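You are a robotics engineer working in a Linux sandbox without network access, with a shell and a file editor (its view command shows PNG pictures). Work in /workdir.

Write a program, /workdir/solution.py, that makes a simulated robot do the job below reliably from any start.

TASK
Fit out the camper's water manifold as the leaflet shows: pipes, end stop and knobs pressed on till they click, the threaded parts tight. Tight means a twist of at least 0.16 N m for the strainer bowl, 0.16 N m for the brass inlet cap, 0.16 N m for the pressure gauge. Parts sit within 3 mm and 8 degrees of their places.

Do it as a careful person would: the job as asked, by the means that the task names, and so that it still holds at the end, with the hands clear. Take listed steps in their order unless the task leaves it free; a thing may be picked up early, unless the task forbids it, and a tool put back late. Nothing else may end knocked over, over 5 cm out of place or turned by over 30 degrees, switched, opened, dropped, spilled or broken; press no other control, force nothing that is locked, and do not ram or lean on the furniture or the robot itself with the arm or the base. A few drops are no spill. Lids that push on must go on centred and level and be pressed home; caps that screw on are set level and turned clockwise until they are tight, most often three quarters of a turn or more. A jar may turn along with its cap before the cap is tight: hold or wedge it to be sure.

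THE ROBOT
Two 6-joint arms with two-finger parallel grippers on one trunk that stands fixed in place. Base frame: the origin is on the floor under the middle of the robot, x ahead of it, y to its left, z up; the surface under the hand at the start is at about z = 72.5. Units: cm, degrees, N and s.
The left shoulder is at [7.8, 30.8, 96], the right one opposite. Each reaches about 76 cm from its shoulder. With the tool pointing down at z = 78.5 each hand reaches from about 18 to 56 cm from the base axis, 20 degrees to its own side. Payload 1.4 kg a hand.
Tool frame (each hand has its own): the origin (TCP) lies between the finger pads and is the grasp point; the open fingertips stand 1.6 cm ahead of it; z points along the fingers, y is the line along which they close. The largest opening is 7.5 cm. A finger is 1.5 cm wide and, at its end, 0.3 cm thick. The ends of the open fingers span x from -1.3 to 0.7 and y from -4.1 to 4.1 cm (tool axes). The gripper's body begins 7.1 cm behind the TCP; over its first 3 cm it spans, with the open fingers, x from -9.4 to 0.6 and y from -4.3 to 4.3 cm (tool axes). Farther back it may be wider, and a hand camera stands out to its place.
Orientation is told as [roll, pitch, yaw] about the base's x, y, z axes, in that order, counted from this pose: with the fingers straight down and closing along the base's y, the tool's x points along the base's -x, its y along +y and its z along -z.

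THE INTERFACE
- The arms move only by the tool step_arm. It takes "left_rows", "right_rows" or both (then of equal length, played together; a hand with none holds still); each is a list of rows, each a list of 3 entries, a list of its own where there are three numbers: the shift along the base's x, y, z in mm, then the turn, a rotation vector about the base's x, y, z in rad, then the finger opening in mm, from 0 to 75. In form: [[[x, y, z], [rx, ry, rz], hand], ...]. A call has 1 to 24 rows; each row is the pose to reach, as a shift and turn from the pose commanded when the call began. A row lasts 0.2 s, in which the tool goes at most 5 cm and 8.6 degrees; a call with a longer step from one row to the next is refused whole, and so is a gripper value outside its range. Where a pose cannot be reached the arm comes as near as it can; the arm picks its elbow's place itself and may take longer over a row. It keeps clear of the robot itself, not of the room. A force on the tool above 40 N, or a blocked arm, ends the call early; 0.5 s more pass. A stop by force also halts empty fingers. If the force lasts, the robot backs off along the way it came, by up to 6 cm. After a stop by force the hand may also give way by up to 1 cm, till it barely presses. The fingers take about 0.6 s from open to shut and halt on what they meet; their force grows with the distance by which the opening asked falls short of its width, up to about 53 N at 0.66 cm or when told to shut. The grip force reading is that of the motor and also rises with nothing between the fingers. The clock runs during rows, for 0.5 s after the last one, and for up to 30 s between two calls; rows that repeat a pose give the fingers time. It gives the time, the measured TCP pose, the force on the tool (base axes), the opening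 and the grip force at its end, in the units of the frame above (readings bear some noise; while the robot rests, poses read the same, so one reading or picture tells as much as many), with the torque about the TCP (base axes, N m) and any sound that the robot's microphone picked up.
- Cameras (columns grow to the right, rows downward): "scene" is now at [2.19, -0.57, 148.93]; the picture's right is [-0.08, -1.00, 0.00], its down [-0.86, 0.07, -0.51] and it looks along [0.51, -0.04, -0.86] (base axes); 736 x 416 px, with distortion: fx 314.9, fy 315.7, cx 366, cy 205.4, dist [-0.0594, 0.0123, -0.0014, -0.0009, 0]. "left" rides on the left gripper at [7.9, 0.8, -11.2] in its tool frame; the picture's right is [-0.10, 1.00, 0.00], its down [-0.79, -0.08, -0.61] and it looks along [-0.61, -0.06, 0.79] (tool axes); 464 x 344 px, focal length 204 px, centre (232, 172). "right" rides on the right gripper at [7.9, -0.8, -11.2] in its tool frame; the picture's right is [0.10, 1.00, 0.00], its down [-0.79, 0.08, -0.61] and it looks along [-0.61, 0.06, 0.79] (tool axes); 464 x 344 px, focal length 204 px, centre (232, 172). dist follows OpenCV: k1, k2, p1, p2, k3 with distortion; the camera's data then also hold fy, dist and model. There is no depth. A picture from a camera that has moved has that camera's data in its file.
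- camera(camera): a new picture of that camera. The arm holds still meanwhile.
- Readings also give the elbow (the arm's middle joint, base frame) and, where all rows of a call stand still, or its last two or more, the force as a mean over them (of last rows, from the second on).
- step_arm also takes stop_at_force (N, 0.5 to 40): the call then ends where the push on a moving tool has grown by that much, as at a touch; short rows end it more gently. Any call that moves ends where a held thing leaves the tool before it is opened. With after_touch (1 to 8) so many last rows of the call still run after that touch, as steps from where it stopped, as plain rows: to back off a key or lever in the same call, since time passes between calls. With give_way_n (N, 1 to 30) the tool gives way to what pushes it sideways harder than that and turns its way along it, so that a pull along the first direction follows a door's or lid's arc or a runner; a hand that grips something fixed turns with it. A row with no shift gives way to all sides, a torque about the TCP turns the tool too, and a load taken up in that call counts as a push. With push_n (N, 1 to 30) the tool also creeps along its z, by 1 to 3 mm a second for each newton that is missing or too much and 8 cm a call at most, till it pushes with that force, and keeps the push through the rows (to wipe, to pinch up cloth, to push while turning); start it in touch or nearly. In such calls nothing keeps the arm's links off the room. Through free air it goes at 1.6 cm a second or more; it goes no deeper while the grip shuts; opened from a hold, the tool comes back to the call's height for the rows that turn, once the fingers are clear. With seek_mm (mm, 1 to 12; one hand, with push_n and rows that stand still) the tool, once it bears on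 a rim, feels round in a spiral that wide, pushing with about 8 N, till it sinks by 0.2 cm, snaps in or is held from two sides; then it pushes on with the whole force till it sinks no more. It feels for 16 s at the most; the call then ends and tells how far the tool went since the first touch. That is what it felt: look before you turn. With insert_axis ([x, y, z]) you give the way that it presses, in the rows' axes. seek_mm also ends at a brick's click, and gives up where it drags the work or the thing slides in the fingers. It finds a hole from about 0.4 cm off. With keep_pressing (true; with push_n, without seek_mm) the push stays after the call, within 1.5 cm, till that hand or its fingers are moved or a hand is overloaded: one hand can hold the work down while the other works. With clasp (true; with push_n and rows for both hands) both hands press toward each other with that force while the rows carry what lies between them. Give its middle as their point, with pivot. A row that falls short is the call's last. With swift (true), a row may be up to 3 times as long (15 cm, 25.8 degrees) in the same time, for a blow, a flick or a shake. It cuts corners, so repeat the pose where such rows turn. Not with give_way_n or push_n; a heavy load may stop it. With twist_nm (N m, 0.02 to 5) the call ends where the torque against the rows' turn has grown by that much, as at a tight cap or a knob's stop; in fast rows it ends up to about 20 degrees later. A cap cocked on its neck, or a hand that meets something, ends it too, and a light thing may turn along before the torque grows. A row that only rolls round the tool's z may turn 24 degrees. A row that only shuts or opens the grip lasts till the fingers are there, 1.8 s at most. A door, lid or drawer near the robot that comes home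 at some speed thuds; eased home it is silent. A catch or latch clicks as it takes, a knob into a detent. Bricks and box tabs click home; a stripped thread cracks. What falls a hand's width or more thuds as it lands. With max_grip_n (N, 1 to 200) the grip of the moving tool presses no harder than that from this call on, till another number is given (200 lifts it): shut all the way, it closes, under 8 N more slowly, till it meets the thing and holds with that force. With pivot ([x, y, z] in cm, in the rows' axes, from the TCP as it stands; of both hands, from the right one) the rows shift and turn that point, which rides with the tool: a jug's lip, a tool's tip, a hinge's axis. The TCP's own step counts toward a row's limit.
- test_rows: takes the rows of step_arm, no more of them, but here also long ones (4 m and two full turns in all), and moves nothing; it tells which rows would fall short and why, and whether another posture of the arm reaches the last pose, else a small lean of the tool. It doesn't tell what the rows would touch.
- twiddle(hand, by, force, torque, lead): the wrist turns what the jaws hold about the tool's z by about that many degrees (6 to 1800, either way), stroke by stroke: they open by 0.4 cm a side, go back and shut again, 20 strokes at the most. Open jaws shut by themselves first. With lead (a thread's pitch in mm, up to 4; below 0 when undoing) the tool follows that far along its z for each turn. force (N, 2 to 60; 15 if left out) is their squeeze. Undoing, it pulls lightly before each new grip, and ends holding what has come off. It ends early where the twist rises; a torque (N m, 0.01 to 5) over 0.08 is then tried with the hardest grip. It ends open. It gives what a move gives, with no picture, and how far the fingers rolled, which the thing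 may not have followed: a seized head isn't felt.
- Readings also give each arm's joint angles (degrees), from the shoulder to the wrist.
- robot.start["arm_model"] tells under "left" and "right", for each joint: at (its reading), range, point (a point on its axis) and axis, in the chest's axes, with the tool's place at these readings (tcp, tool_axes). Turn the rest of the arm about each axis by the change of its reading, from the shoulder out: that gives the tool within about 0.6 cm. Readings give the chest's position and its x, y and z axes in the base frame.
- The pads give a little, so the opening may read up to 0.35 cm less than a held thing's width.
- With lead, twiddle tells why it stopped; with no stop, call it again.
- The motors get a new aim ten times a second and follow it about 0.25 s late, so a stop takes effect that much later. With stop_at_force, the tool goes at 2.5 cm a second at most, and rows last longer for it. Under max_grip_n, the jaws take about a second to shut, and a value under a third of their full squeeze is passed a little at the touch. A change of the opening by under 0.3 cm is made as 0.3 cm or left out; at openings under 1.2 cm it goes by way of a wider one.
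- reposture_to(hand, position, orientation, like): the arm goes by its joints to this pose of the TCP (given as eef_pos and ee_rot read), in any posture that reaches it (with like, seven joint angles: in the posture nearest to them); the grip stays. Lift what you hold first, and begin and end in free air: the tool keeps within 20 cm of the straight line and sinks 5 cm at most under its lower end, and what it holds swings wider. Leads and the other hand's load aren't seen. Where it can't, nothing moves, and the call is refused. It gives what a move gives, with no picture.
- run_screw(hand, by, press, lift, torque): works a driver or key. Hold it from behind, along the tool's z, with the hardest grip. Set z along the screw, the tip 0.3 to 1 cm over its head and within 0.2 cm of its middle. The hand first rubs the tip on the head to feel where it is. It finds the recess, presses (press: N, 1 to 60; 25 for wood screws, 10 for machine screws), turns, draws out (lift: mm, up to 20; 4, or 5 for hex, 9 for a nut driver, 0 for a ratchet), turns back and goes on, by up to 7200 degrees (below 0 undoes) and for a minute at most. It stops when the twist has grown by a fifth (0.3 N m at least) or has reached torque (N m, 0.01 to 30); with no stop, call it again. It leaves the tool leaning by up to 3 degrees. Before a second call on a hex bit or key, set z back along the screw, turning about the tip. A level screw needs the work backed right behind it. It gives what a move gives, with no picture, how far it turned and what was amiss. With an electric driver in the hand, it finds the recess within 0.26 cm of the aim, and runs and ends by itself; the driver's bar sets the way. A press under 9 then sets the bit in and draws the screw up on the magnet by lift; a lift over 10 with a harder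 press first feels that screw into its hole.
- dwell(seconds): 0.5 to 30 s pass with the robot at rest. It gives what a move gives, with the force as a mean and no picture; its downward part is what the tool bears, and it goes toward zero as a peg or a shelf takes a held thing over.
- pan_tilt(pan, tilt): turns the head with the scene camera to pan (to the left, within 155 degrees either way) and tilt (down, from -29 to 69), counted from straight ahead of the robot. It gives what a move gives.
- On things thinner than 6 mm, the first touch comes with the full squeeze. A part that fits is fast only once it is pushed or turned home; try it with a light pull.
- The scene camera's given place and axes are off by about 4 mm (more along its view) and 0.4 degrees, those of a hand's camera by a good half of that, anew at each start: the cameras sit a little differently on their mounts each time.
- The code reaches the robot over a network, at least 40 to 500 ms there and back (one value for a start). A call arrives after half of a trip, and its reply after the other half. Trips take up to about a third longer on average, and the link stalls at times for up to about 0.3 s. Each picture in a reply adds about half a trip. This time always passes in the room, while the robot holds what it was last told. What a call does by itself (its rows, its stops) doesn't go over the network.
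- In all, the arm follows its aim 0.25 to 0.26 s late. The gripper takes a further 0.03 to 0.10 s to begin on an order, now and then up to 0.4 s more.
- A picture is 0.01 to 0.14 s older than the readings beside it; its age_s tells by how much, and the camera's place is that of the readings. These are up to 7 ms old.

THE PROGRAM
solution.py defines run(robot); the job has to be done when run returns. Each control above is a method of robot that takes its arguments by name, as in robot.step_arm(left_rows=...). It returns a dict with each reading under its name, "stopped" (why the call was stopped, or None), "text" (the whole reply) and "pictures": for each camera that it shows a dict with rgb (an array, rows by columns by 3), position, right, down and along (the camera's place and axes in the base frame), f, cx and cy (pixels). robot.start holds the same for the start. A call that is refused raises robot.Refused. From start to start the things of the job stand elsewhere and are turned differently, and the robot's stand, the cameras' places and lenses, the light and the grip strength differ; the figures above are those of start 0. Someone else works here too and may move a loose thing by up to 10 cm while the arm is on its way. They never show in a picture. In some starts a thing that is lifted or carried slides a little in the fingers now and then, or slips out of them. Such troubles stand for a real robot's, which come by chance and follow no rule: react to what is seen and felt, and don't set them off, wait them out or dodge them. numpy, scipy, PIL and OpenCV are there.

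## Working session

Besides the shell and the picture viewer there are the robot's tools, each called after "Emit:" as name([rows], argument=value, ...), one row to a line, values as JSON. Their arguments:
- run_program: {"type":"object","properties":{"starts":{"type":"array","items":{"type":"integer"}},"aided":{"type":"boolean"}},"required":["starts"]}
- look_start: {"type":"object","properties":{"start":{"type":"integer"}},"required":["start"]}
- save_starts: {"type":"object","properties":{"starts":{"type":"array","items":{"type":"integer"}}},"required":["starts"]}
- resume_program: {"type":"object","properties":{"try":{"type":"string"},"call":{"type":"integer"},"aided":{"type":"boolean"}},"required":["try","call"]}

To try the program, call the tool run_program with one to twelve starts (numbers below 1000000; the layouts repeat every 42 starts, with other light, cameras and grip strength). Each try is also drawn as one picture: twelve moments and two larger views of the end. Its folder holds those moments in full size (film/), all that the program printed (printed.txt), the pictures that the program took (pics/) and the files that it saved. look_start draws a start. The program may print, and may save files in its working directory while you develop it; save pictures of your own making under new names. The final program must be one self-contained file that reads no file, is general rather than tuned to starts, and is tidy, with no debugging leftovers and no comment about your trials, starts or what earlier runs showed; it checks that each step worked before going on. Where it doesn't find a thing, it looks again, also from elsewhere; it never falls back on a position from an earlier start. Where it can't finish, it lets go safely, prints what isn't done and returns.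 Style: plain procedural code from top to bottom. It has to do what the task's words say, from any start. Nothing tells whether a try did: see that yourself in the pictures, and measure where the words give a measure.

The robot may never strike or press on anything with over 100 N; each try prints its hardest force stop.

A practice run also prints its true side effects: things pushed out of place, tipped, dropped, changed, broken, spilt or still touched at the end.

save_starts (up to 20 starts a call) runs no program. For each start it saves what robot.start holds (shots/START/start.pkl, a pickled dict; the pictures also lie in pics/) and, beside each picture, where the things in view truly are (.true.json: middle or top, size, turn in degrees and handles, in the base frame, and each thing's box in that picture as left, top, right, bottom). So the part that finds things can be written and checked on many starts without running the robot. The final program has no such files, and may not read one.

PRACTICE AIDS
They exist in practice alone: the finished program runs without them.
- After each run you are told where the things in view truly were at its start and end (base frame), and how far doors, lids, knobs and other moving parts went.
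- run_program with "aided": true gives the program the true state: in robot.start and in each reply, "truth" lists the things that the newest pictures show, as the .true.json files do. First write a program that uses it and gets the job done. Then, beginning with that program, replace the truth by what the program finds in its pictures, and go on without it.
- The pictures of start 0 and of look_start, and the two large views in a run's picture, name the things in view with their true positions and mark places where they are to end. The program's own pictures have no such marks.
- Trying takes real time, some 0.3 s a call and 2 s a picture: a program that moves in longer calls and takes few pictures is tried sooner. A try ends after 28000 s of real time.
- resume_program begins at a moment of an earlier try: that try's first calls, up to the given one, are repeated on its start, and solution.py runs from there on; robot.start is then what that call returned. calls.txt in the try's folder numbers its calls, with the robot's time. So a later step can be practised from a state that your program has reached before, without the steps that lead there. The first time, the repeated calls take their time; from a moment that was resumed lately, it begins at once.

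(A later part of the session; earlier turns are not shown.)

```bash
cd /workdir && cp -r src src_031 && cat src/c_vis.py
```

```text
# ---------------------------------------------------------------- fitting outlines to pictures

OPPONENT = np.array([[0.3, 0.4, 0.3], [0.7, -0.7, 0], [0.4, 0.4, -0.8]])

# A part's pose, the share of its outline that matches, by what length that outweighs the rest, and its pixels.
Fit = namedtuple("Fit", "foot axis share worth pixels")


def new_view(picture):
    """A picture without distortion, with its camera's data."""
    image, f = picture["rgb"].astype(np.float32), picture["f"]
    if "dist" in picture:
        ideal = np.array([[f, 0, picture["cx"]], [0, f, picture["cy"]], [0, 0, 1]])
        real = ideal + np.diag([0, picture["fy"] - f, 0])
        maps = cv2.initUndistortRectifyMap(real, np.array(picture["dist"]), None, ideal, image.shape[1::-1], cv2.CV_32F)
        image = cv2.remap(image, *maps, cv2.INTER_CUBIC)
    axes = np.array([picture["right"], picture["down"], picture["along"]]).T
    return {"image": image, "f": f, "centre": np.array([picture["cx"], picture["cy"]]) - 0.5, "blocks": [],
            "at": np.array(picture["position"], float), "axes": turn(turn_vector(axes)),
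            "free": np.ones(image.shape[:2], np.float32), "load": NO_DRUMS}


def project(view, points):
    seen = (points - view["at"]) @ view["axes"]
    return seen[..., :2] / np.maximum(seen[..., 2:], 0.1) * view["f"] + view["centre"]


def rays(view, pixels):
    flat = (pixels - view["centre"]) / view["f"]
    return unit(np.concatenate([flat, np.ones_like(flat[..., :1])], -1) @ view["axes"].T)


def on_level(view, pixels, height):
    """Where the rays through these pixels meet a level plane."""
    ways = rays(view, np.asarray(pixels, float))
    return view["at"] + ways * (height - view["at"][2]) / np.minimum(ways[..., 2:], -1e-3)


def sample(image, pixels):
    """The image's values at a two-dimensional array of pixels; zero outside."""
    return cv2.remap(image, pixels.astype(np.float32), None, cv2.INTER_LINEAR, borderValue=0)


def cast(view, pixels, drums, blocks):
    """The depth and colour that the drums and blocks would show at these pixels."""
    ways = rays(view, pixels)
    axes = drums[:, 3:6] - drums[:, :3]
    offset = view["at"] - drums[:, :3]
    start, rate = (offset * unit(axes)).sum(1), ways @ unit(axes).T + 1e-9
    a, b, c = 1.000001 - rate ** 2, ways @ offset.T - rate * start, (offset ** 2).sum(1) - start ** 2
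    outer, inner = [np.sqrt(np.maximum(b * b - a * (c - drums[:, k] ** 2), 0)) for k in (6, 7)]
    ends = -start / rate, (norm(axes) - start) / rate
    entry = np.maximum((-b - outer) / a, np.minimum(*ends))
    in_bore = np.abs(entry * a + b) < inner
    entry = np.where(in_bore, (inner - b) / a, entry)
    entry[(entry >= np.minimum((outer - b) / a, np.maximum(*ends))) | (entry < 0)] = 1e4
    ray, nearest = np.arange(len(ways)), entry.argmin(1)
    depth = entry[ray, nearest]
    axis, reached = unit(axes)[nearest], offset[nearest] + depth[:, None] * ways
    upward = np.where(depth == np.minimum(*ends)[ray, nearest], -np.sign(rate[ray, nearest]) * axis[:, 2],
                      unit(reached - axis * (reached * axis).sum(1, keepdims=True))[:, 2])
    colour = np.where(upward[:, None] > 0.45, drums[nearest, 8:11], drums[nearest, 11:14])
    colour = np.where(in_bore[ray, nearest, None], BORE_SHADE * drums[nearest, 11:14], colour)
    colour[depth == 1e4] = WOOD
    for planes, paint in blocks:
        rate = ways @ planes[:, :3].T + 1e-9
        meet = -(planes[:, :3] @ view["at"] + planes[:, 3]) / rate
        entry = np.where(rate < 0, meet, 0).max(1)
        hit = (entry < np.where(rate > 0, meet, 1e4).min(1)) & (entry < depth)
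        depth[hit], colour[hit] = entry[hit], paint
    return depth, colour


def outline(view, drums, spacing):
    """Points on the drums' edges, as rows of place, tangent and the shift that rounds a corner off."""
    rows = [np.zeros((0, 9))]
    for row in drums:
        start, end, radius = row[:3], row[3:6], row[6]
        axis, to_lens = unit(end - start), view["at"] - (start + end) / 2
        density = view["f"] / max(norm(to_lens), 12) / spacing
        across = to_lens - (to_lens @ axis) * axis
        front, side = unit(across), np.cross(axis, unit(across))
        angles = np.linspace(0, 2 * np.pi, max(int(6.3 * radius * density), 10), endpoint=False)[:, None]
        out, tangent = np.cos(angles) * front + np.sin(angles) * side, np.cos(angles) * side - np.sin(angles) * front
        for wanted, middle, rim, corner in ((row[14], end, radius, out + axis), (row[15], start, radius, out - axis),
                                            (row[17], end, row[7], axis - out), (row[17], start, row[7], -axis - out)):
            if wanted:
                normal = unit(np.cross(tangent, middle + rim * out - view["at"]))
                jut = (normal * corner).sum(1, keepdims=True)
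                rows.append(np.c_[middle + rim * out, tangent, -0.09 * normal * (jut - np.clip(jut, -1, 1))])
        lean = radius / max(norm(across), 1e-6)
        count = int(norm(end - start) * density * (front @ unit(to_lens)) + 0.5)
        if row[16] and lean < 1 and count:
            spine = start + (np.arange(count)[:, None] + 0.5) / count * (end - start)
            for sign in (-1, 1):
                flank = radius * (lean * front + sign * np.sqrt(1 - lean ** 2) * side)
                rows.append(np.c_[spine + flank, np.tile(np.r_[axis, 0, 0, 0], (count, 1))])
    return np.vstack(rows)


def plate_outline(origin, axes):
    rows = []
    for along, count in ((0, 20), (1, 46)):
        way, out = np.eye(3)[along], np.eye(3)[1 - along]
        for t in np.linspace(-0.93, 0.93, count):
            rows += [np.r_[origin + axes @ (PLATE * (t * way + sign * out + max(top, 0.3) * UP)), axes @ way,
                           -0.05 * axes @ (sign * out + (2 * top - 1) * UP)] for sign in (-1, 1) for top in (0, 1)]
    return np.array(rows)


def image_normals(view, points, tangents):
    return unit(project(view, points + 0.01 * tangents) - project(view, points))[:, ::-1] * [1, -1]


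def visible_edges(view, rows, drums, blocks):
    """Those outline points that show: place, normal in the picture, and the change of colour to expect."""
    pixels, normals = project(view, rows[:, :3]), image_normals(view, rows[:, :3], rows[:, 3:6])
    keep = sample(view["free"], pixels[:, None] + normals[:, None] * [[-1.5], [0], [1.5]]).min(1) > 0.99
    keep &= (rows[:, :3] - view["at"]) @ view["axes"][:, 2] > 3
    rows, pixels, normals = rows[keep], pixels[keep], normals[keep]
    before, after = [cast(view, pixels + s * normals, drums, blocks + view["blocks"]) for s in (-0.15, 0.15)]
    change = (after[1] - before[1]) @ OPPONENT.T
    keep = np.minimum(before[0], after[0]) > norm(rows[:, :3] - view["at"]) - 0.65
    keep &= norm(change) > 20
    gain = np.clip(70 / (norm(change) + 1), 1, 2.5)
    return (rows[:, :3] + rows[:, 6:])[keep], normals[keep], (unit(change) * gain[:, None])[keep]


def find_edges(view, points, normals, changes, reach):
    """For each point the pixel of the best matching edge along its normal, and a weight."""
    if not len(points):
        return np.zeros((0, 2)), np.zeros(0)
    pixels, steps = project(view, points), np.arange(-reach - 1.5, reach + 1.6, 0.5)
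    line = sample(view["image"], pixels[:, None] + normals[:, None] * steps[:, None]) @ OPPONENT.T
    slope, steps = (line[:, 4:] + line[:, 3:-1] - line[:, 1:-3] - line[:, :-4]) / 2, steps[2:-2]
    agree = np.einsum("nkc,nc->nk", slope, changes)
    score = np.maximum(agree, 0) ** 2 / (norm(slope) * norm(changes)[:, None] + 1e-3)
    best = (score * np.exp(-0.5 * (steps / (reach + 0.5)) ** 2))[:, 1:-1].argmax(1) + 1
    each = np.arange(len(best))
    a, b, c = agree[each, best - 1], agree[each, best], agree[each, best + 1]
    shift = steps[best] + 0.5 * np.clip((c - a) / np.maximum(2 * (2 * b - a - c), 1e-3), -1, 1)
    return pixels + normals * shift[:, None], np.clip((score[each, best] - 4) / 20, 0, 1) * (np.abs(shift) < reach)


def pixel_rates(view, points, normals, pivot):
    """How far each point moves along its normal for a shift (3) and a turn about the pivot (3)."""
    seen = (points - view["at"]) @ view["axes"]
    rate = np.c_[normals, -(normals * seen[:, :2]).sum(1) / seen[:, 2]] * view["f"] / seen[:, 2:] @ view["axes"].T
    return np.c_[rate, np.cross(points - pivot, rate)]


def fit_motion(view, edges_at, pivot, freedom, reaches, start=None):
    """The shift and turn about the pivot that brings an outline onto the picture's edges.

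    The columns of freedom are the motions allowed, each one standard deviation long; edges_at(motion) gives
    the visible edges. Returns the multiples of those columns, their information, and the share and pixels
    of the points that match.
    """
    amounts = np.zeros(freedom.shape[1]) if start is None else start
    for reach in reaches:
        points, normals, changes = edges_at(freedom @ amounts)
        targets, strength = find_edges(view, points, normals, changes, reach)
        rates = pixel_rates(view, points, normals, pivot + (freedom @ amounts)[:3]) @ freedom
        misses = ((targets - project(view, points)) * normals).sum(1)
        for scale in (reach, reach / 2, reach / 3, reach / 3):
            weights = strength / (1 + (misses / scale) ** 2) ** 2
            information = rates.T @ (rates * weights[:, None])
            step = np.linalg.solve(information + np.eye(len(amounts)), rates.T @ (weights * misses) - amounts)
            amounts, misses = amounts + step, misses - rates @ step
    matched = targets[(strength > 0.15) & (np.abs(misses) < 0.9)]
    return amounts, information, len(matched) / max(len(points), 1), matched


def panel_edges(job, view):
    drums, blocks = surroundings(job)
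    rows = np.vstack([outline(view, panel_drums(job["origin"], job["axes"]), 3),
                      plate_outline(job["origin"], job["axes"])])
    return visible_edges(view, rows, np.vstack([drums, view["load"]]), blocks)


def fit_panel(job, view, freedom, reaches, start=None):
    return fit_motion(view, lambda motion: panel_edges(with_panel_moved(job, motion), view),
                      job["origin"], freedom, reaches, start)


def fit_part(job, view, part, foot, axis, freedom, reaches):
    """Refines a part's pose from this guess.

    The part's seeming size says little about its distance, so an extra shift along the view is fitted and dropped.
    """
    others, blocks = surroundings(job, part)
    pivot = foot + axis * KINDS[part["kind"]].grip

    def pose_at(motion):
        return pivot + motion[:3] + turn(motion[3:]) @ (foot - pivot), turn(motion[3:]) @ axis

    def edges_at(motion):
        drums = part_drums(part["kind"], *pose_at(motion))
        if part["state"] == "held" and KINDS[part["kind"]].joint == "click":  # shaded plastic is of one tone
            drums[:, 8:14] = np.tile(drums[:, 8:11] + drums[:, 11:14], 2) / 2
        return visible_edges(view, outline(view, drums, 1), np.vstack([drums, others]), blocks)

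    along = np.r_[0.02 * (pivot - view["at"]), 0, 0, 0]
    amounts, _, share, pixels = fit_motion(view, edges_at, pivot, np.c_[freedom, along], reaches)
    worth = len(pixels) * (1 - 0.45 / share) * norm(pivot - view["at"]) / view["f"] if share else -9
    return Fit(*pose_at(freedom @ amounts[:-1]), share * min(len(pixels) / 25, 1), worth, pixels)


def explains_more(view, kind, fit, former):
    """Whether a fit matches edges that lie clearly off the outline of a former one."""
    known = project(view, outline(view, part_drums(kind, former.foot, former.axis), 1)[:, :3])
    return np.sum(norm(fit.pixels[:, None] - known).min(1) > 2) >= 10


def hand_view(job, arm, picture):
    """A hand's picture with the tool's true pose, and with the hand's own body and load as things in the way."""
    view, width = new_view(picture), job["reply"][arm["hand"] + "_width"]
    read_axes = view["axes"] @ arm["lens axes"].T
    view["joints"] = inverse(arm["hand"], view["at"] - read_axes @ arm["given lens"], read_axes)
    view["tool"] = tcp, axes = true_pose(arm, view["joints"])
    view["at"], view["axes"] = tcp + axes @ arm["lens"], axes @ arm["lens axes"]
    pieces = [tcp + ((piece + [0, width / 2, 0]) * [1, sign, 1]) @ axes.T
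              for sign in (-1, 1) for piece in (FINGER[:6], FINGER[3:])]
    pieces.append(box_corners(tcp + axes @ [-4.3, 0, -10], axes, [5, 7, 4.3]))
    view["blocks"] = [block(points, DARK) for points in pieces]
    covered = np.zeros(view["free"].shape, np.uint8)
    for points in pieces:
        cv2.fillConvexPoly(covered, cv2.convexHull(np.round(project(view, points)).astype(np.int32)), 1)
    view["free"] -= cv2.morphologyEx(covered, cv2.MORPH_GRADIENT, np.ones((3, 3)))
    if arm["held"]:
        foot, axis = arm["held"]["in hand"]
        view["load"] = part_drums(arm["held"]["kind"], tcp + axes @ foot, axes @ axis)
    return view


def panel_motions(job, arm, q):
    """How the panel seems to move in the hand's picture for a change of each of the arm's errors."""
    tcp, axes = true_pose(arm, q)
    columns = []
    for change in 1e-4 * np.eye(15):
        other, other_axes = true_pose(arm, q, arm["errors"] + change)
        spin = axes @ other_axes.T
        columns.append(1e4 * np.r_[tcp + spin @ (job["origin"] - other) - job["origin"], turn_vector(spin)])
    return np.array(columns).T


def ring_marks(view, origin, axes, blur):
    """For the panel's blue and red rings: where the picture has their colour, and their places."""
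    drums = panel_drums(origin, axes)
    red, green, blue = np.moveaxis(view["image"] / (view["image"].sum(2, keepdims=True) + 30), 2, 0)
    return [(np.sqrt(cv2.GaussianBlur(mask.astype(np.float32), None, blur)),
             drums[(drums[:, 8:11] == colour).all(1), 3:6])
            for colour, mask in ((BLUE, blue - red > 0.15), (RED, red - 1.6 * green > 0.12))]


def rough_panel_motion(job, view):
    """The turn of the camera that lays the panel's coloured rings onto those in the picture, as a panel's motion."""
    marks, angles = ring_marks(view, job["origin"], job["axes"], 4), DEG * np.arange(-12, 12.1, 0.6)
    nods = turn([view["axes"] @ [a, b, 0] for a in angles for b in angles])
    spins = np.vstack([nods @ turn(view["axes"][:, 2] * roll) for roll in DEG * np.arange(-14, 15, 2)])
    score = sum(sample(image, project(view, view["at"] + (rings - view["at"]) @ spins.transpose(0, 2, 1))).sum(1)
                for image, rings in marks)
    best = spins[score.argmax()]
    return np.r_[(best - np.eye(3)) @ (job["origin"] - view["at"]), turn_vector(best)]


def locate_hand(job, arm, picture, roughly=False):
    """Learns the arm's errors and the panel's drift from where the panel shows in the hand's picture."""
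    arm["play"] = np.zeros(15)
    slack = np.diag(np.r_[DEG * np.array([0.14, 0.07, 0.07, 0.12, 0.14, 0.12]), 0, 0, 0, 0.04, 0.04, 0.02, 0, 0, 0])
    causes = np.c_[np.linalg.cholesky(arm["doubt"]), slack]
    drift = job["drift"] * np.diag([1, 1, 0, 0, 0, 0.06])
    view = hand_view(job, arm, picture)
    freedom = np.c_[panel_motions(job, arm, view["joints"]) @ causes, drift]
    start = np.linalg.lstsq(freedom, rough_panel_motion(job, view), rcond=None)[0] if roughly else None
    amounts, information, share, pixels = fit_panel(job, view, freedom, (6, 4, 3) if roughly else (5, 3, 2), start)
    trace('locate', arm['hand'], share, len(pixels), 'drift', (drift @ amounts[30:])[[0, 1, 5]] * [10, 10, 57]) if (share < .6 and len(pixels) > 10) or norm(drift @ amounts[30:]) > .15 else 0  # dev
    if share < 0.45 + 0.15 * roughly or len(pixels) < 60:
        return False
    arm["errors"] = arm["errors"] + causes[:, :15] @ amounts[:15]
    arm["play"] = slack @ amounts[15:30]
    move_panel(job, drift @ amounts[30:])
    if not roughly:
        spread = np.linalg.inv(0.3 * information + np.eye(len(amounts)))[:15, :15]
        arm["doubt"] = causes[:, :15] @ spread @ causes[:, :15].T + 0.01 * slack @ slack.T
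        job["drift"] = 0.01
    return True


def locate_lens(arm, picture, width):
    """Finds where the camera sits on the hand from the outline of the fingers."""
    view = new_view(picture)
    view["at"], view["axes"] = arm["lens"], arm["lens axes"]
    points, tangents, outward = [], [], []
    for sign in (-1, 1):
        for start, end, out in (([0.7, 0.3, 1], [0.7, 0.52, -0.3], 1), ([0.7, 0.76, -1.2], [0.7, 1.92, -4], 1),
                                ([-0.65, 0, 1.15], [-2.55, 0, -0.8], -1)):
            line = (np.linspace(start, end, 15) + [0, width / 2, 0]) * [1, sign, 1]
            points += list(line)
            tangents += [unit(line[1] - line[0])] * 15
            outward += [[0, sign * out, 0]] * 15
    points, tangents = np.array(points), np.array(tangents)
    normals = image_normals(view, points, tangents)
    normals *= np.sign(((project(view, points + outward) - project(view, points)) * normals).sum(1))[:, None]
    brighter = np.tile(unit(OPPONENT @ np.subtract(WHITE, DARK)), (len(points), 1))
    freedom = 0.6 * np.eye(6, 3)
    amounts, _, share, _ = fit_motion(view, lambda motion: (points + motion[:3], normals, brighter),
                                      np.zeros(3), freedom, (12, 8, 4, 2))
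    trace('lens', share, freedom @ amounts)  # dev
    if share > 0.6:
        arm["lens"] = arm["lens"] - (freedom @ amounts)[:3]
```

```bash
cd /workdir && cat src/d_find.py; cat fin.py
```

```text
# ---------------------------------------------------------------- finding things by their colours and shapes

def likeness(image, colour, shading=0.45):
    """How much each pixel is like a colour, from 0 to 1, with much slack for shading."""
    tones, own = [np.log(np.maximum(values, 0) + 15.0) @ OPPONENT.T for values in (image, colour)]
    slack = [0.6, 0.045, 0.09] if colour == WOOD else np.hypot([shading, 0.05, 0.1], own * [0, 0.4, 0.4])
    return np.exp(-0.5 * (((tones - own) / slack) ** 2).sum(-1)).astype(np.float32)


def on_map(layer, places):
    """The values of one of the table's maps at a two-dimensional array of places."""
    return sample(layer.astype(np.float32), 2 * (places - MAP[0, 0])[..., 1::-1])


def bare(job, view, pixels, without=None):
    """Which of these pixels should show wood, as far as is known."""
    drums, blocks = surroundings(job, without)
    colour = cast(view, pixels.reshape(-1, 2), np.vstack([drums, view["load"]]), blocks + view["blocks"])[1]
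    inside = (np.abs(pixels - view["centre"]) < view["centre"] - 2).all(-1)
    return (colour == WOOD).all(1).reshape(inside.shape) & inside & (
        on_map(job["table"], on_level(view, pixels, TABLE)) > 0.5)


def balance(view, pixels):
    """Scales the picture's colours so that these pixels, most of them wood, have the colour of wood."""
    colours = sample(view["image"], pixels.reshape(-1, 1, 2))[:, 0] if len(pixels) else np.zeros((0, 3))
    colours = colours[colours[:, 0] > 1.25 * colours[:, 2]]
    if len(colours) > 20:
        view["image"] *= WOOD / np.median(colours, axis=0)


def best_placing(view, marks, xs, ys, yaws):
    """The place and turn on the table at which marks, each a picture and points, gather most, and their mean."""
    places = np.array([[x, y, TABLE] for x in xs for y in ys])
    scores = np.array([sum(sample(image, project(view, places[:, None] + points @ turn(UP * yaw).T)).mean(1)
                           for image, points in marks) for yaw in yaws]) / len(marks)
    which, where = np.unravel_index(scores.argmax(), scores.shape)
    return places[where], turn(UP * yaws[which]), scores.max()


def find_panel(job, view):
    """Finds the panel in a picture from the head, and corrects the camera's height and lean by it."""
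    origin, axes, _ = best_placing(view, ring_marks(view, np.zeros(3), np.eye(3), 2), np.arange(30, 80, 0.7),
                                   np.arange(-40, 40, 0.7), DEG * np.arange(-40, 41, 4))
    freedom = np.diag([2, 2, 0.5, 0.4 * DEG, 0.4 * DEG, 5 * DEG])
    rough = with_panel_moved(job, np.r_[origin - job["origin"], turn_vector(axes @ job["axes"].T)])
    amounts, _, share, _ = fit_panel(rough, view, freedom, (3, 2, 2, 1.5))
    motion = freedom @ amounts
    trace('panel', share, origin + motion[:3], (turn_vector(axes) + motion[3:]) / DEG)  # dev
    if share < 0.45:
        return False
    origin, axes = origin + LEVEL * motion[:3], turn(UP * motion[3:]) @ axes
    lean = turn(-LEVEL * motion[3:])
    view["at"], view["axes"] = origin + lean @ (view["at"] - origin - UP * motion[:3]), lean @ view["axes"]
    change = np.r_[origin - job["origin"], turn_vector(axes @ job["axes"].T)]
    if norm(change * [1, 1, 0, 0, 0, PLATE[1]]) > 0.5:
        move_panel(job, change)
        job["drift"] = 0.3
    return True


def find_table(view):
    """The map of the table top."""
    wood = sample(likeness(view["image"], WOOD), project(view, MAP)) > 0.4
    labels = ndimage.label(ndimage.binary_opening(wood, iterations=2))[0]
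    cells = np.argwhere(labels == 1 + np.bincount(labels.ravel())[1:].argmax())[:, ::-1].astype(np.int32)
    return cv2.fillConvexPoly(np.zeros(wood.shape, np.uint8), cv2.convexHull(cells), 1)


def find_leaflet(job, view):
    """The corners of the leaflet, whose white sheet begins along a line behind the panel."""
    paper, wood = [cv2.GaussianBlur(likeness(view["image"], colour), None, 0.8) for colour in (PAPER, WOOD)]
    line = np.linspace(LEAFLET[0], LEAFLET[1], 16)
    sides = np.vstack(np.linspace(LEAFLET[:2], LEAFLET[2:4], 12)[1:4])
    inward = np.vstack([np.tile([0.5, 0, 0], (16, 1)), sides * [0, -0.04, 0]])
    marks = [(paper, np.vstack([line, sides]) + inward), (wood, np.vstack([line, sides]) - inward)]
    origin, axes, _ = best_placing(view, marks, job["origin"][0] + np.arange(10, 36, 0.5),
                                   job["origin"][1] + np.arange(-20, 20, 0.7), DEG * np.arange(-24, 25, 1.5))
    trace('leaflet', _, origin - job['origin'], turn_vector(axes)[2] / DEG)  # dev
    return origin + (LEAFLET * [1, 1.02, 1] - [0.2, 0, 0]) @ axes.T


def floor_under(job, spot):
    """The height of the level top under a spot: the parts board's or the table's."""
    on_board = (np.abs((spot - job["board"][0]) @ job["board"][1]) < BOARD)[:2].all()
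    return TABLE + BOARD[2] * on_board


def ways_to_rest(job, kind, view, pixel, floor):
    """Each way in which a part may rest with its middle on this pixel's ray: foot, axis and the top it is on."""
    for axis in resting_axes(KINDS[kind].tilts, 20):
        half, board = axis * length_of(kind) / 2, TABLE + BOARD[2]
        in_hole = on_level(view, pixel, board - HOLE + half[2]) - half
        if kind.endswith("pipe") and axis[2] > 0.9 and floor_under(job, in_hole) == board:
            yield in_hole, axis, board
        else:
            yield on_level(view, pixel, floor + extent(kind, -axis[2]) + half[2]) - half, axis, floor


def match_parts(job, view, pixel, kinds, without=None):
    """Slides drawings of resting parts over the picture round a pixel. Returns each one where it scores best."""
    distance = norm(on_level(view, pixel, TABLE + 1.5) - view["at"])
    close = dict(view, axes=swing(view["axes"][:, 2], rays(view, pixel)) @ view["axes"], f=5 * distance, centre=0)
    grid = np.moveaxis(np.mgrid[-32.0:33, -32:33][::-1], 0, -1)
    pixels = project(view, view["at"] + 30 * rays(close, grid))
    image = cv2.GaussianBlur(sample(view["image"], pixels), None, 0.6)
    clear = np.float32(ndimage.binary_erosion(bare(job, view, pixels, without), border_value=1))
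    wood = likeness(image, WOOD)
    floor = floor_under(job, middle_of(without) if without else on_level(view, pixel, TABLE + BOARD[2] + 0.5))
    found = []
    for kind in kinds:
        drums = part_drums(kind, 0 * UP, UP)
        bores = BORE_SHADE * drums[drums[:, 7] > 0, 11:14]
        paints = {tuple(paint) for paint in (*drums[:, 8:14].reshape(-1, 3), *bores)}
        fits = {paint: likeness(image, paint, 1.0 if without else 0.45) for paint in paints - {STEEL[3:]}}
        fits = {paint: clear * like / (like + 2 * wood + 0.03) for paint, like in fits.items()}
        odd = clear * np.clip(1 - 2.5 * wood, 0, 1) * (0.3 + 0.7 * np.max(list(fits.values()), axis=0))
        for foot, axis, level in ways_to_rest(job, kind, view, pixel, floor) if np.sum(odd > 0.75) > 30 else ():
            colour = cast(close, grid[11:-11, 11:-11].reshape(-1, 2), part_drums(kind, foot, axis),
                          [(np.array([[0, 0, 1, -level]]), WOOD)])[1].reshape(43, 43, 3)
            masks = {paint: np.float32((colour == paint).all(2)) for paint in fits}
            whole = sum(masks.values())
            hits = sum(cv2.matchTemplate(fits[paint], mask, cv2.TM_CCORR) for paint, mask in masks.items())
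            area = cv2.matchTemplate(0.2 + 0.8 * clear, whole, cv2.TM_CCORR)
            spill = cv2.matchTemplate(odd, cv2.dilate(whole, np.ones((9, 9))) - whole, cv2.TM_CCORR)
            _, score, _, shift = cv2.minMaxLoc(hits / (area + spill + 10))
            score -= (0.02 if without else 0.07) * (abs(axis[2] - np.cos(KINDS[kind].tilts[0] * DEG)) > 0.01)
            half = axis * length_of(kind) / 2
            foot = on_level(close, np.subtract(shift, 11), (foot + half)[2]) - half
            found.append({"kind": kind, "foot": foot, "axis": axis, "score": score,
                          "state": "loose", "votes": [], "turned": 0, "done": False})
    return sorted(found, key=lambda part: -part["score"])


def odd_cells(job, view):
    """The map's cells where something unknown hides the wood."""
    pixels = project(view, MAP)
    wood = likeness(cv2.GaussianBlur(view["image"], None, 0.7), WOOD)
    return (sample(wood, pixels) < 0.25) & ndimage.binary_erosion(bare(job, view, pixels))


def missing_kinds(job):
    kinds = [seat[0] for step in STEPS for seat in step]
    for part in job["parts"]:
        kinds.remove(part["kind"])
    return kinds


def find_parts(job, view):
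    """Adds those of the missing parts that show in the picture, the best matches first."""
    nearby = np.abs(MAP[..., 1] - job["origin"][1]) < job["range"]
    heap = cv2.GaussianBlur(np.float32(odd_cells(job, view) & nearby), None, 1.5)
    found = []
    while heap.max() > 0.35 and len(found) < 9000:
        spot = MAP[np.unravel_index(heap.argmax(), heap.shape)]
        heap[norm(MAP - spot) < 2.8] = 0
        found += match_parts(job, view, project(view, spot), set(missing_kinds(job)))
    FOUND[:] = found  # dev
    taken = []
    for part in sorted(found, key=lambda part: -part["score"]):
        if part["score"] > 0.33 and part["kind"] in missing_kinds(job):
            way = middle_of(part) - view["at"]
            if all(angle_between(way, other) * norm(way) > size for other, size in taken):
                taken.append((way, radius_of(part["kind"]) + 1))
                job["parts"].append(part)


def find_board(job, view):
    """The origin and axes of the parts board, whose wood is lighter and more yellow than the table's."""
    tones = np.log((np.maximum(view["image"], 0) + 15) / np.add(WOOD, 15)) @ OPPONENT.T
    light = np.float32(np.clip(tones @ [2, 0, 4], 0, 1) * (likeness(view["image"], WOOD) > 0.05))
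    rim = np.array([[x, y, 1] for x in np.linspace(-1, 1, 9) for y in np.linspace(-1, 1, 7) if 1 in (abs(x), abs(y))])
    origin, yaw = job["origin"], 0
    for spread, step in ((np.array([22, 50, 90 * DEG]), 1.3), (np.array([2, 2, 12 * DEG]), 0.2)):
        inward = np.array([1, 1, 0]) * max(step, 0.35)
        marks = [(light, rim * (BOARD - inward)), (1 - light, rim * (BOARD + inward))]
        ranges = [middle + np.arange(-half, half, size)
                  for middle, half, size in zip((*origin[:2], yaw), spread, (step, step, step / 8))]
        origin, axes, _ = best_placing(view, marks, *ranges)
        yaw = turn_vector(axes)[2]
    return origin, axes


def find_clutter(job, view):
    """Posts that stand for the larger unknown things on the table."""
    cells = ndimage.binary_opening(ndimage.binary_closing(odd_cells(job, view)), iterations=3)
    spots = np.unique(np.round(MAP[cells & (norm(MAP - job["origin"]) < 70)] / 4), axis=0) * 4
    return np.reshape([post(x, y, TABLE, TABLE + 8, 2.5, DARK) for x, y, _ in spots], (-1, 18))


def take_picture(job, camera):
    reply = job["robot"].camera(camera=camera)
    trace_picture(job, camera, reply)  # dev
    return reply["pictures"][camera]


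def look(job, arm):
    """A new picture from a hand, with the camera placed by the panel where that shows, and the colours balanced."""
    picture = take_picture(job, arm["hand"])
    anchored = locate_hand(job, arm, picture)
    view = hand_view(job, arm, picture)
    if not anchored and len(panel_edges(job, view)[0]) > 200:
        job["drift"] = 0.5 * arm["calibrated"]
        anchored = locate_hand(job, arm, picture, roughly=True) and locate_hand(job, arm, picture)
        view = hand_view(job, arm, picture)
    pixels = np.moveaxis(np.mgrid[0:2:0.06, 0:2:0.06], 0, -1) * view["centre"]
    balance(view, pixels[bare(job, view, pixels)])
    return dict(view, anchored=anchored)


def sight_part(job, view, part):
    """Finds a loose part again in a hand's picture. Returns whether the looks so far leave no doubt how it rests.

    Its distance follows from the table's height and, in a flat view, from its seeming size.
    """
    ways = [part]
    for least in (0.2, 0.33):
        ways = match_parts(job, view, project(view, middle_of(ways[0])), [part["kind"]], part)
        if not ways or ways[0]["score"] < least:
            raise Setback(f"the {part['kind']} is not where it was seen")
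    line = unit(middle_of(ways[0]) - view["at"])
    depth = np.r_[line / max(-line[2], 0.3) * (0.1 if view["anchored"] else 0.2), 0, 0, 0]
    freedom = np.c_[np.diag([0.2, 0.2, 0.05, 0.02, 0.02, 0.2]), depth]
    ways = {tuple(way["axis"]): way for way in ways if way["score"] > ways[0]["score"] - 0.25}
    fits = {axis: fit_part(job, view, part, way["foot"], way["axis"], freedom, (6, 5, 3, 2))
            for axis, way in ways.items()}
    part["votes"].append({axis: ways[axis]["score"] + 0.03 * fit.worth for axis, fit in fits.items()})
    tally = {axis: sum(votes.get(axis, min(votes.values()) - 0.1) for votes in part["votes"][-4:]) for axis in fits}
    best = max(tally, key=tally.get)
    foot, axis, share = fits[best][:3]
    if part["kind"] in REVERSIBLE and axis @ part["axis"] < -0.5:
        foot, axis = foot + axis * length_of(part["kind"]), -axis
    agreement = abs if part["kind"] in REVERSIBLE else float
    rivals = [votes for other, votes in tally.items() if agreement(axis @ other) < 0.8]
    tr(job, 'sight', part, foot, axis, ways[best]['score'], share, view['anchored'], 'margin', tally[best] - max(rivals, default=-9))  # dev
    if share < 0.25 and ways[best]["score"] < 0.5:
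        raise Setback(f"what was taken for the {part['kind']} has another outline")
    part.update(foot=LEVEL * foot + UP * ways[best]["foot"], axis=axis, seen=(foot, depth))
    return all(votes < tally[best] - 0.14 for votes in rivals)


"""Builds the final solution.py from src/ without the lines marked dev, and checks names."""
import glob,ast,re,builtins,sys
text=''.join(open(f).read() for f in sorted(glob.glob('/workdir/src/[a-z]_*.py')))
text='\n'.join(l for l in text.split('\n') if not l.rstrip().endswith('# dev')).rstrip()+'\n'
text=re.sub(r'\n{4,}','\n\n\n',text)
open((sys.argv+['/workdir/tmp/final.py'])[1],'w').write(text)
tree=ast.parse(text);used={n.id for n in ast.walk(tree) if isinstance(n,ast.Name) and isinstance(n.ctx,ast.Load)}
top=set()
for n in tree.body:
    if isinstance(n,(ast.FunctionDef,ast.ClassDef)): top.add(n.name)
    elif isinstance(n,(ast.Import,ast.ImportFrom)): top|={a.asname or a.name for a in n.names}
    else: top|={m.id for m in ast.walk(n) if isinstance(m,ast.Name) and isinstance(m.ctx,ast.Store)}
print('unused',top-used-{'run'})
for f in tree.body:
    if isinstance(f,ast.FunctionDef):
        st={m.id for m in ast.walk(f) if isinstance(m,ast.Name) and isinstance(m.ctx,ast.Store)}|{m.arg for m in ast.walk(f) if isinstance(m,ast.arg)}|{m.name for m in ast.walk(f) if isinstance(m,ast.FunctionDef) and m is not f}
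        ld={m.id for m in ast.walk(f) if isinstance(m,ast.Name) and isinstance(m.ctx,ast.Load)}
        if st-ld-{'_'}: print(f.name,'unused',st-ld-{'_'})
        if ld-st-top-set(dir(builtins)): print(f.name,'UNDEFINED',ld-st-top-set(dir(builtins)))
        if st&top-set('xyz'): print(f.name,'shadows',st&top)
for i,l in enumerate(text.split('\n')):
    if len(l)>120: print('long',i+1,l)
print(len(text.split('\n')),'lines')
```

```bash
cd /workdir && python fin.py /workdir/solution.py && grep -c -E "trace|# dev|truth|pickle|open\(" solution.py; ls runs | sed 's/.*_start//' | sort -n | uniq | tr '\n' ' '; df -h /workdir | tail -n 1
```

```text
unused set()
run UNDEFINED {'setback'}
1787 lines
0
0 1 2 3 4 5 6 7 8 9 10 11 12 13 14 15 16 17 18 19 20 21 22 24 27 33 35 36 37 38 39 43 46 58 60 62 63 65 66 67 68 70 71 72 73 74 75 76 118 /dev/vda        252G   11G   71G  13% /
```

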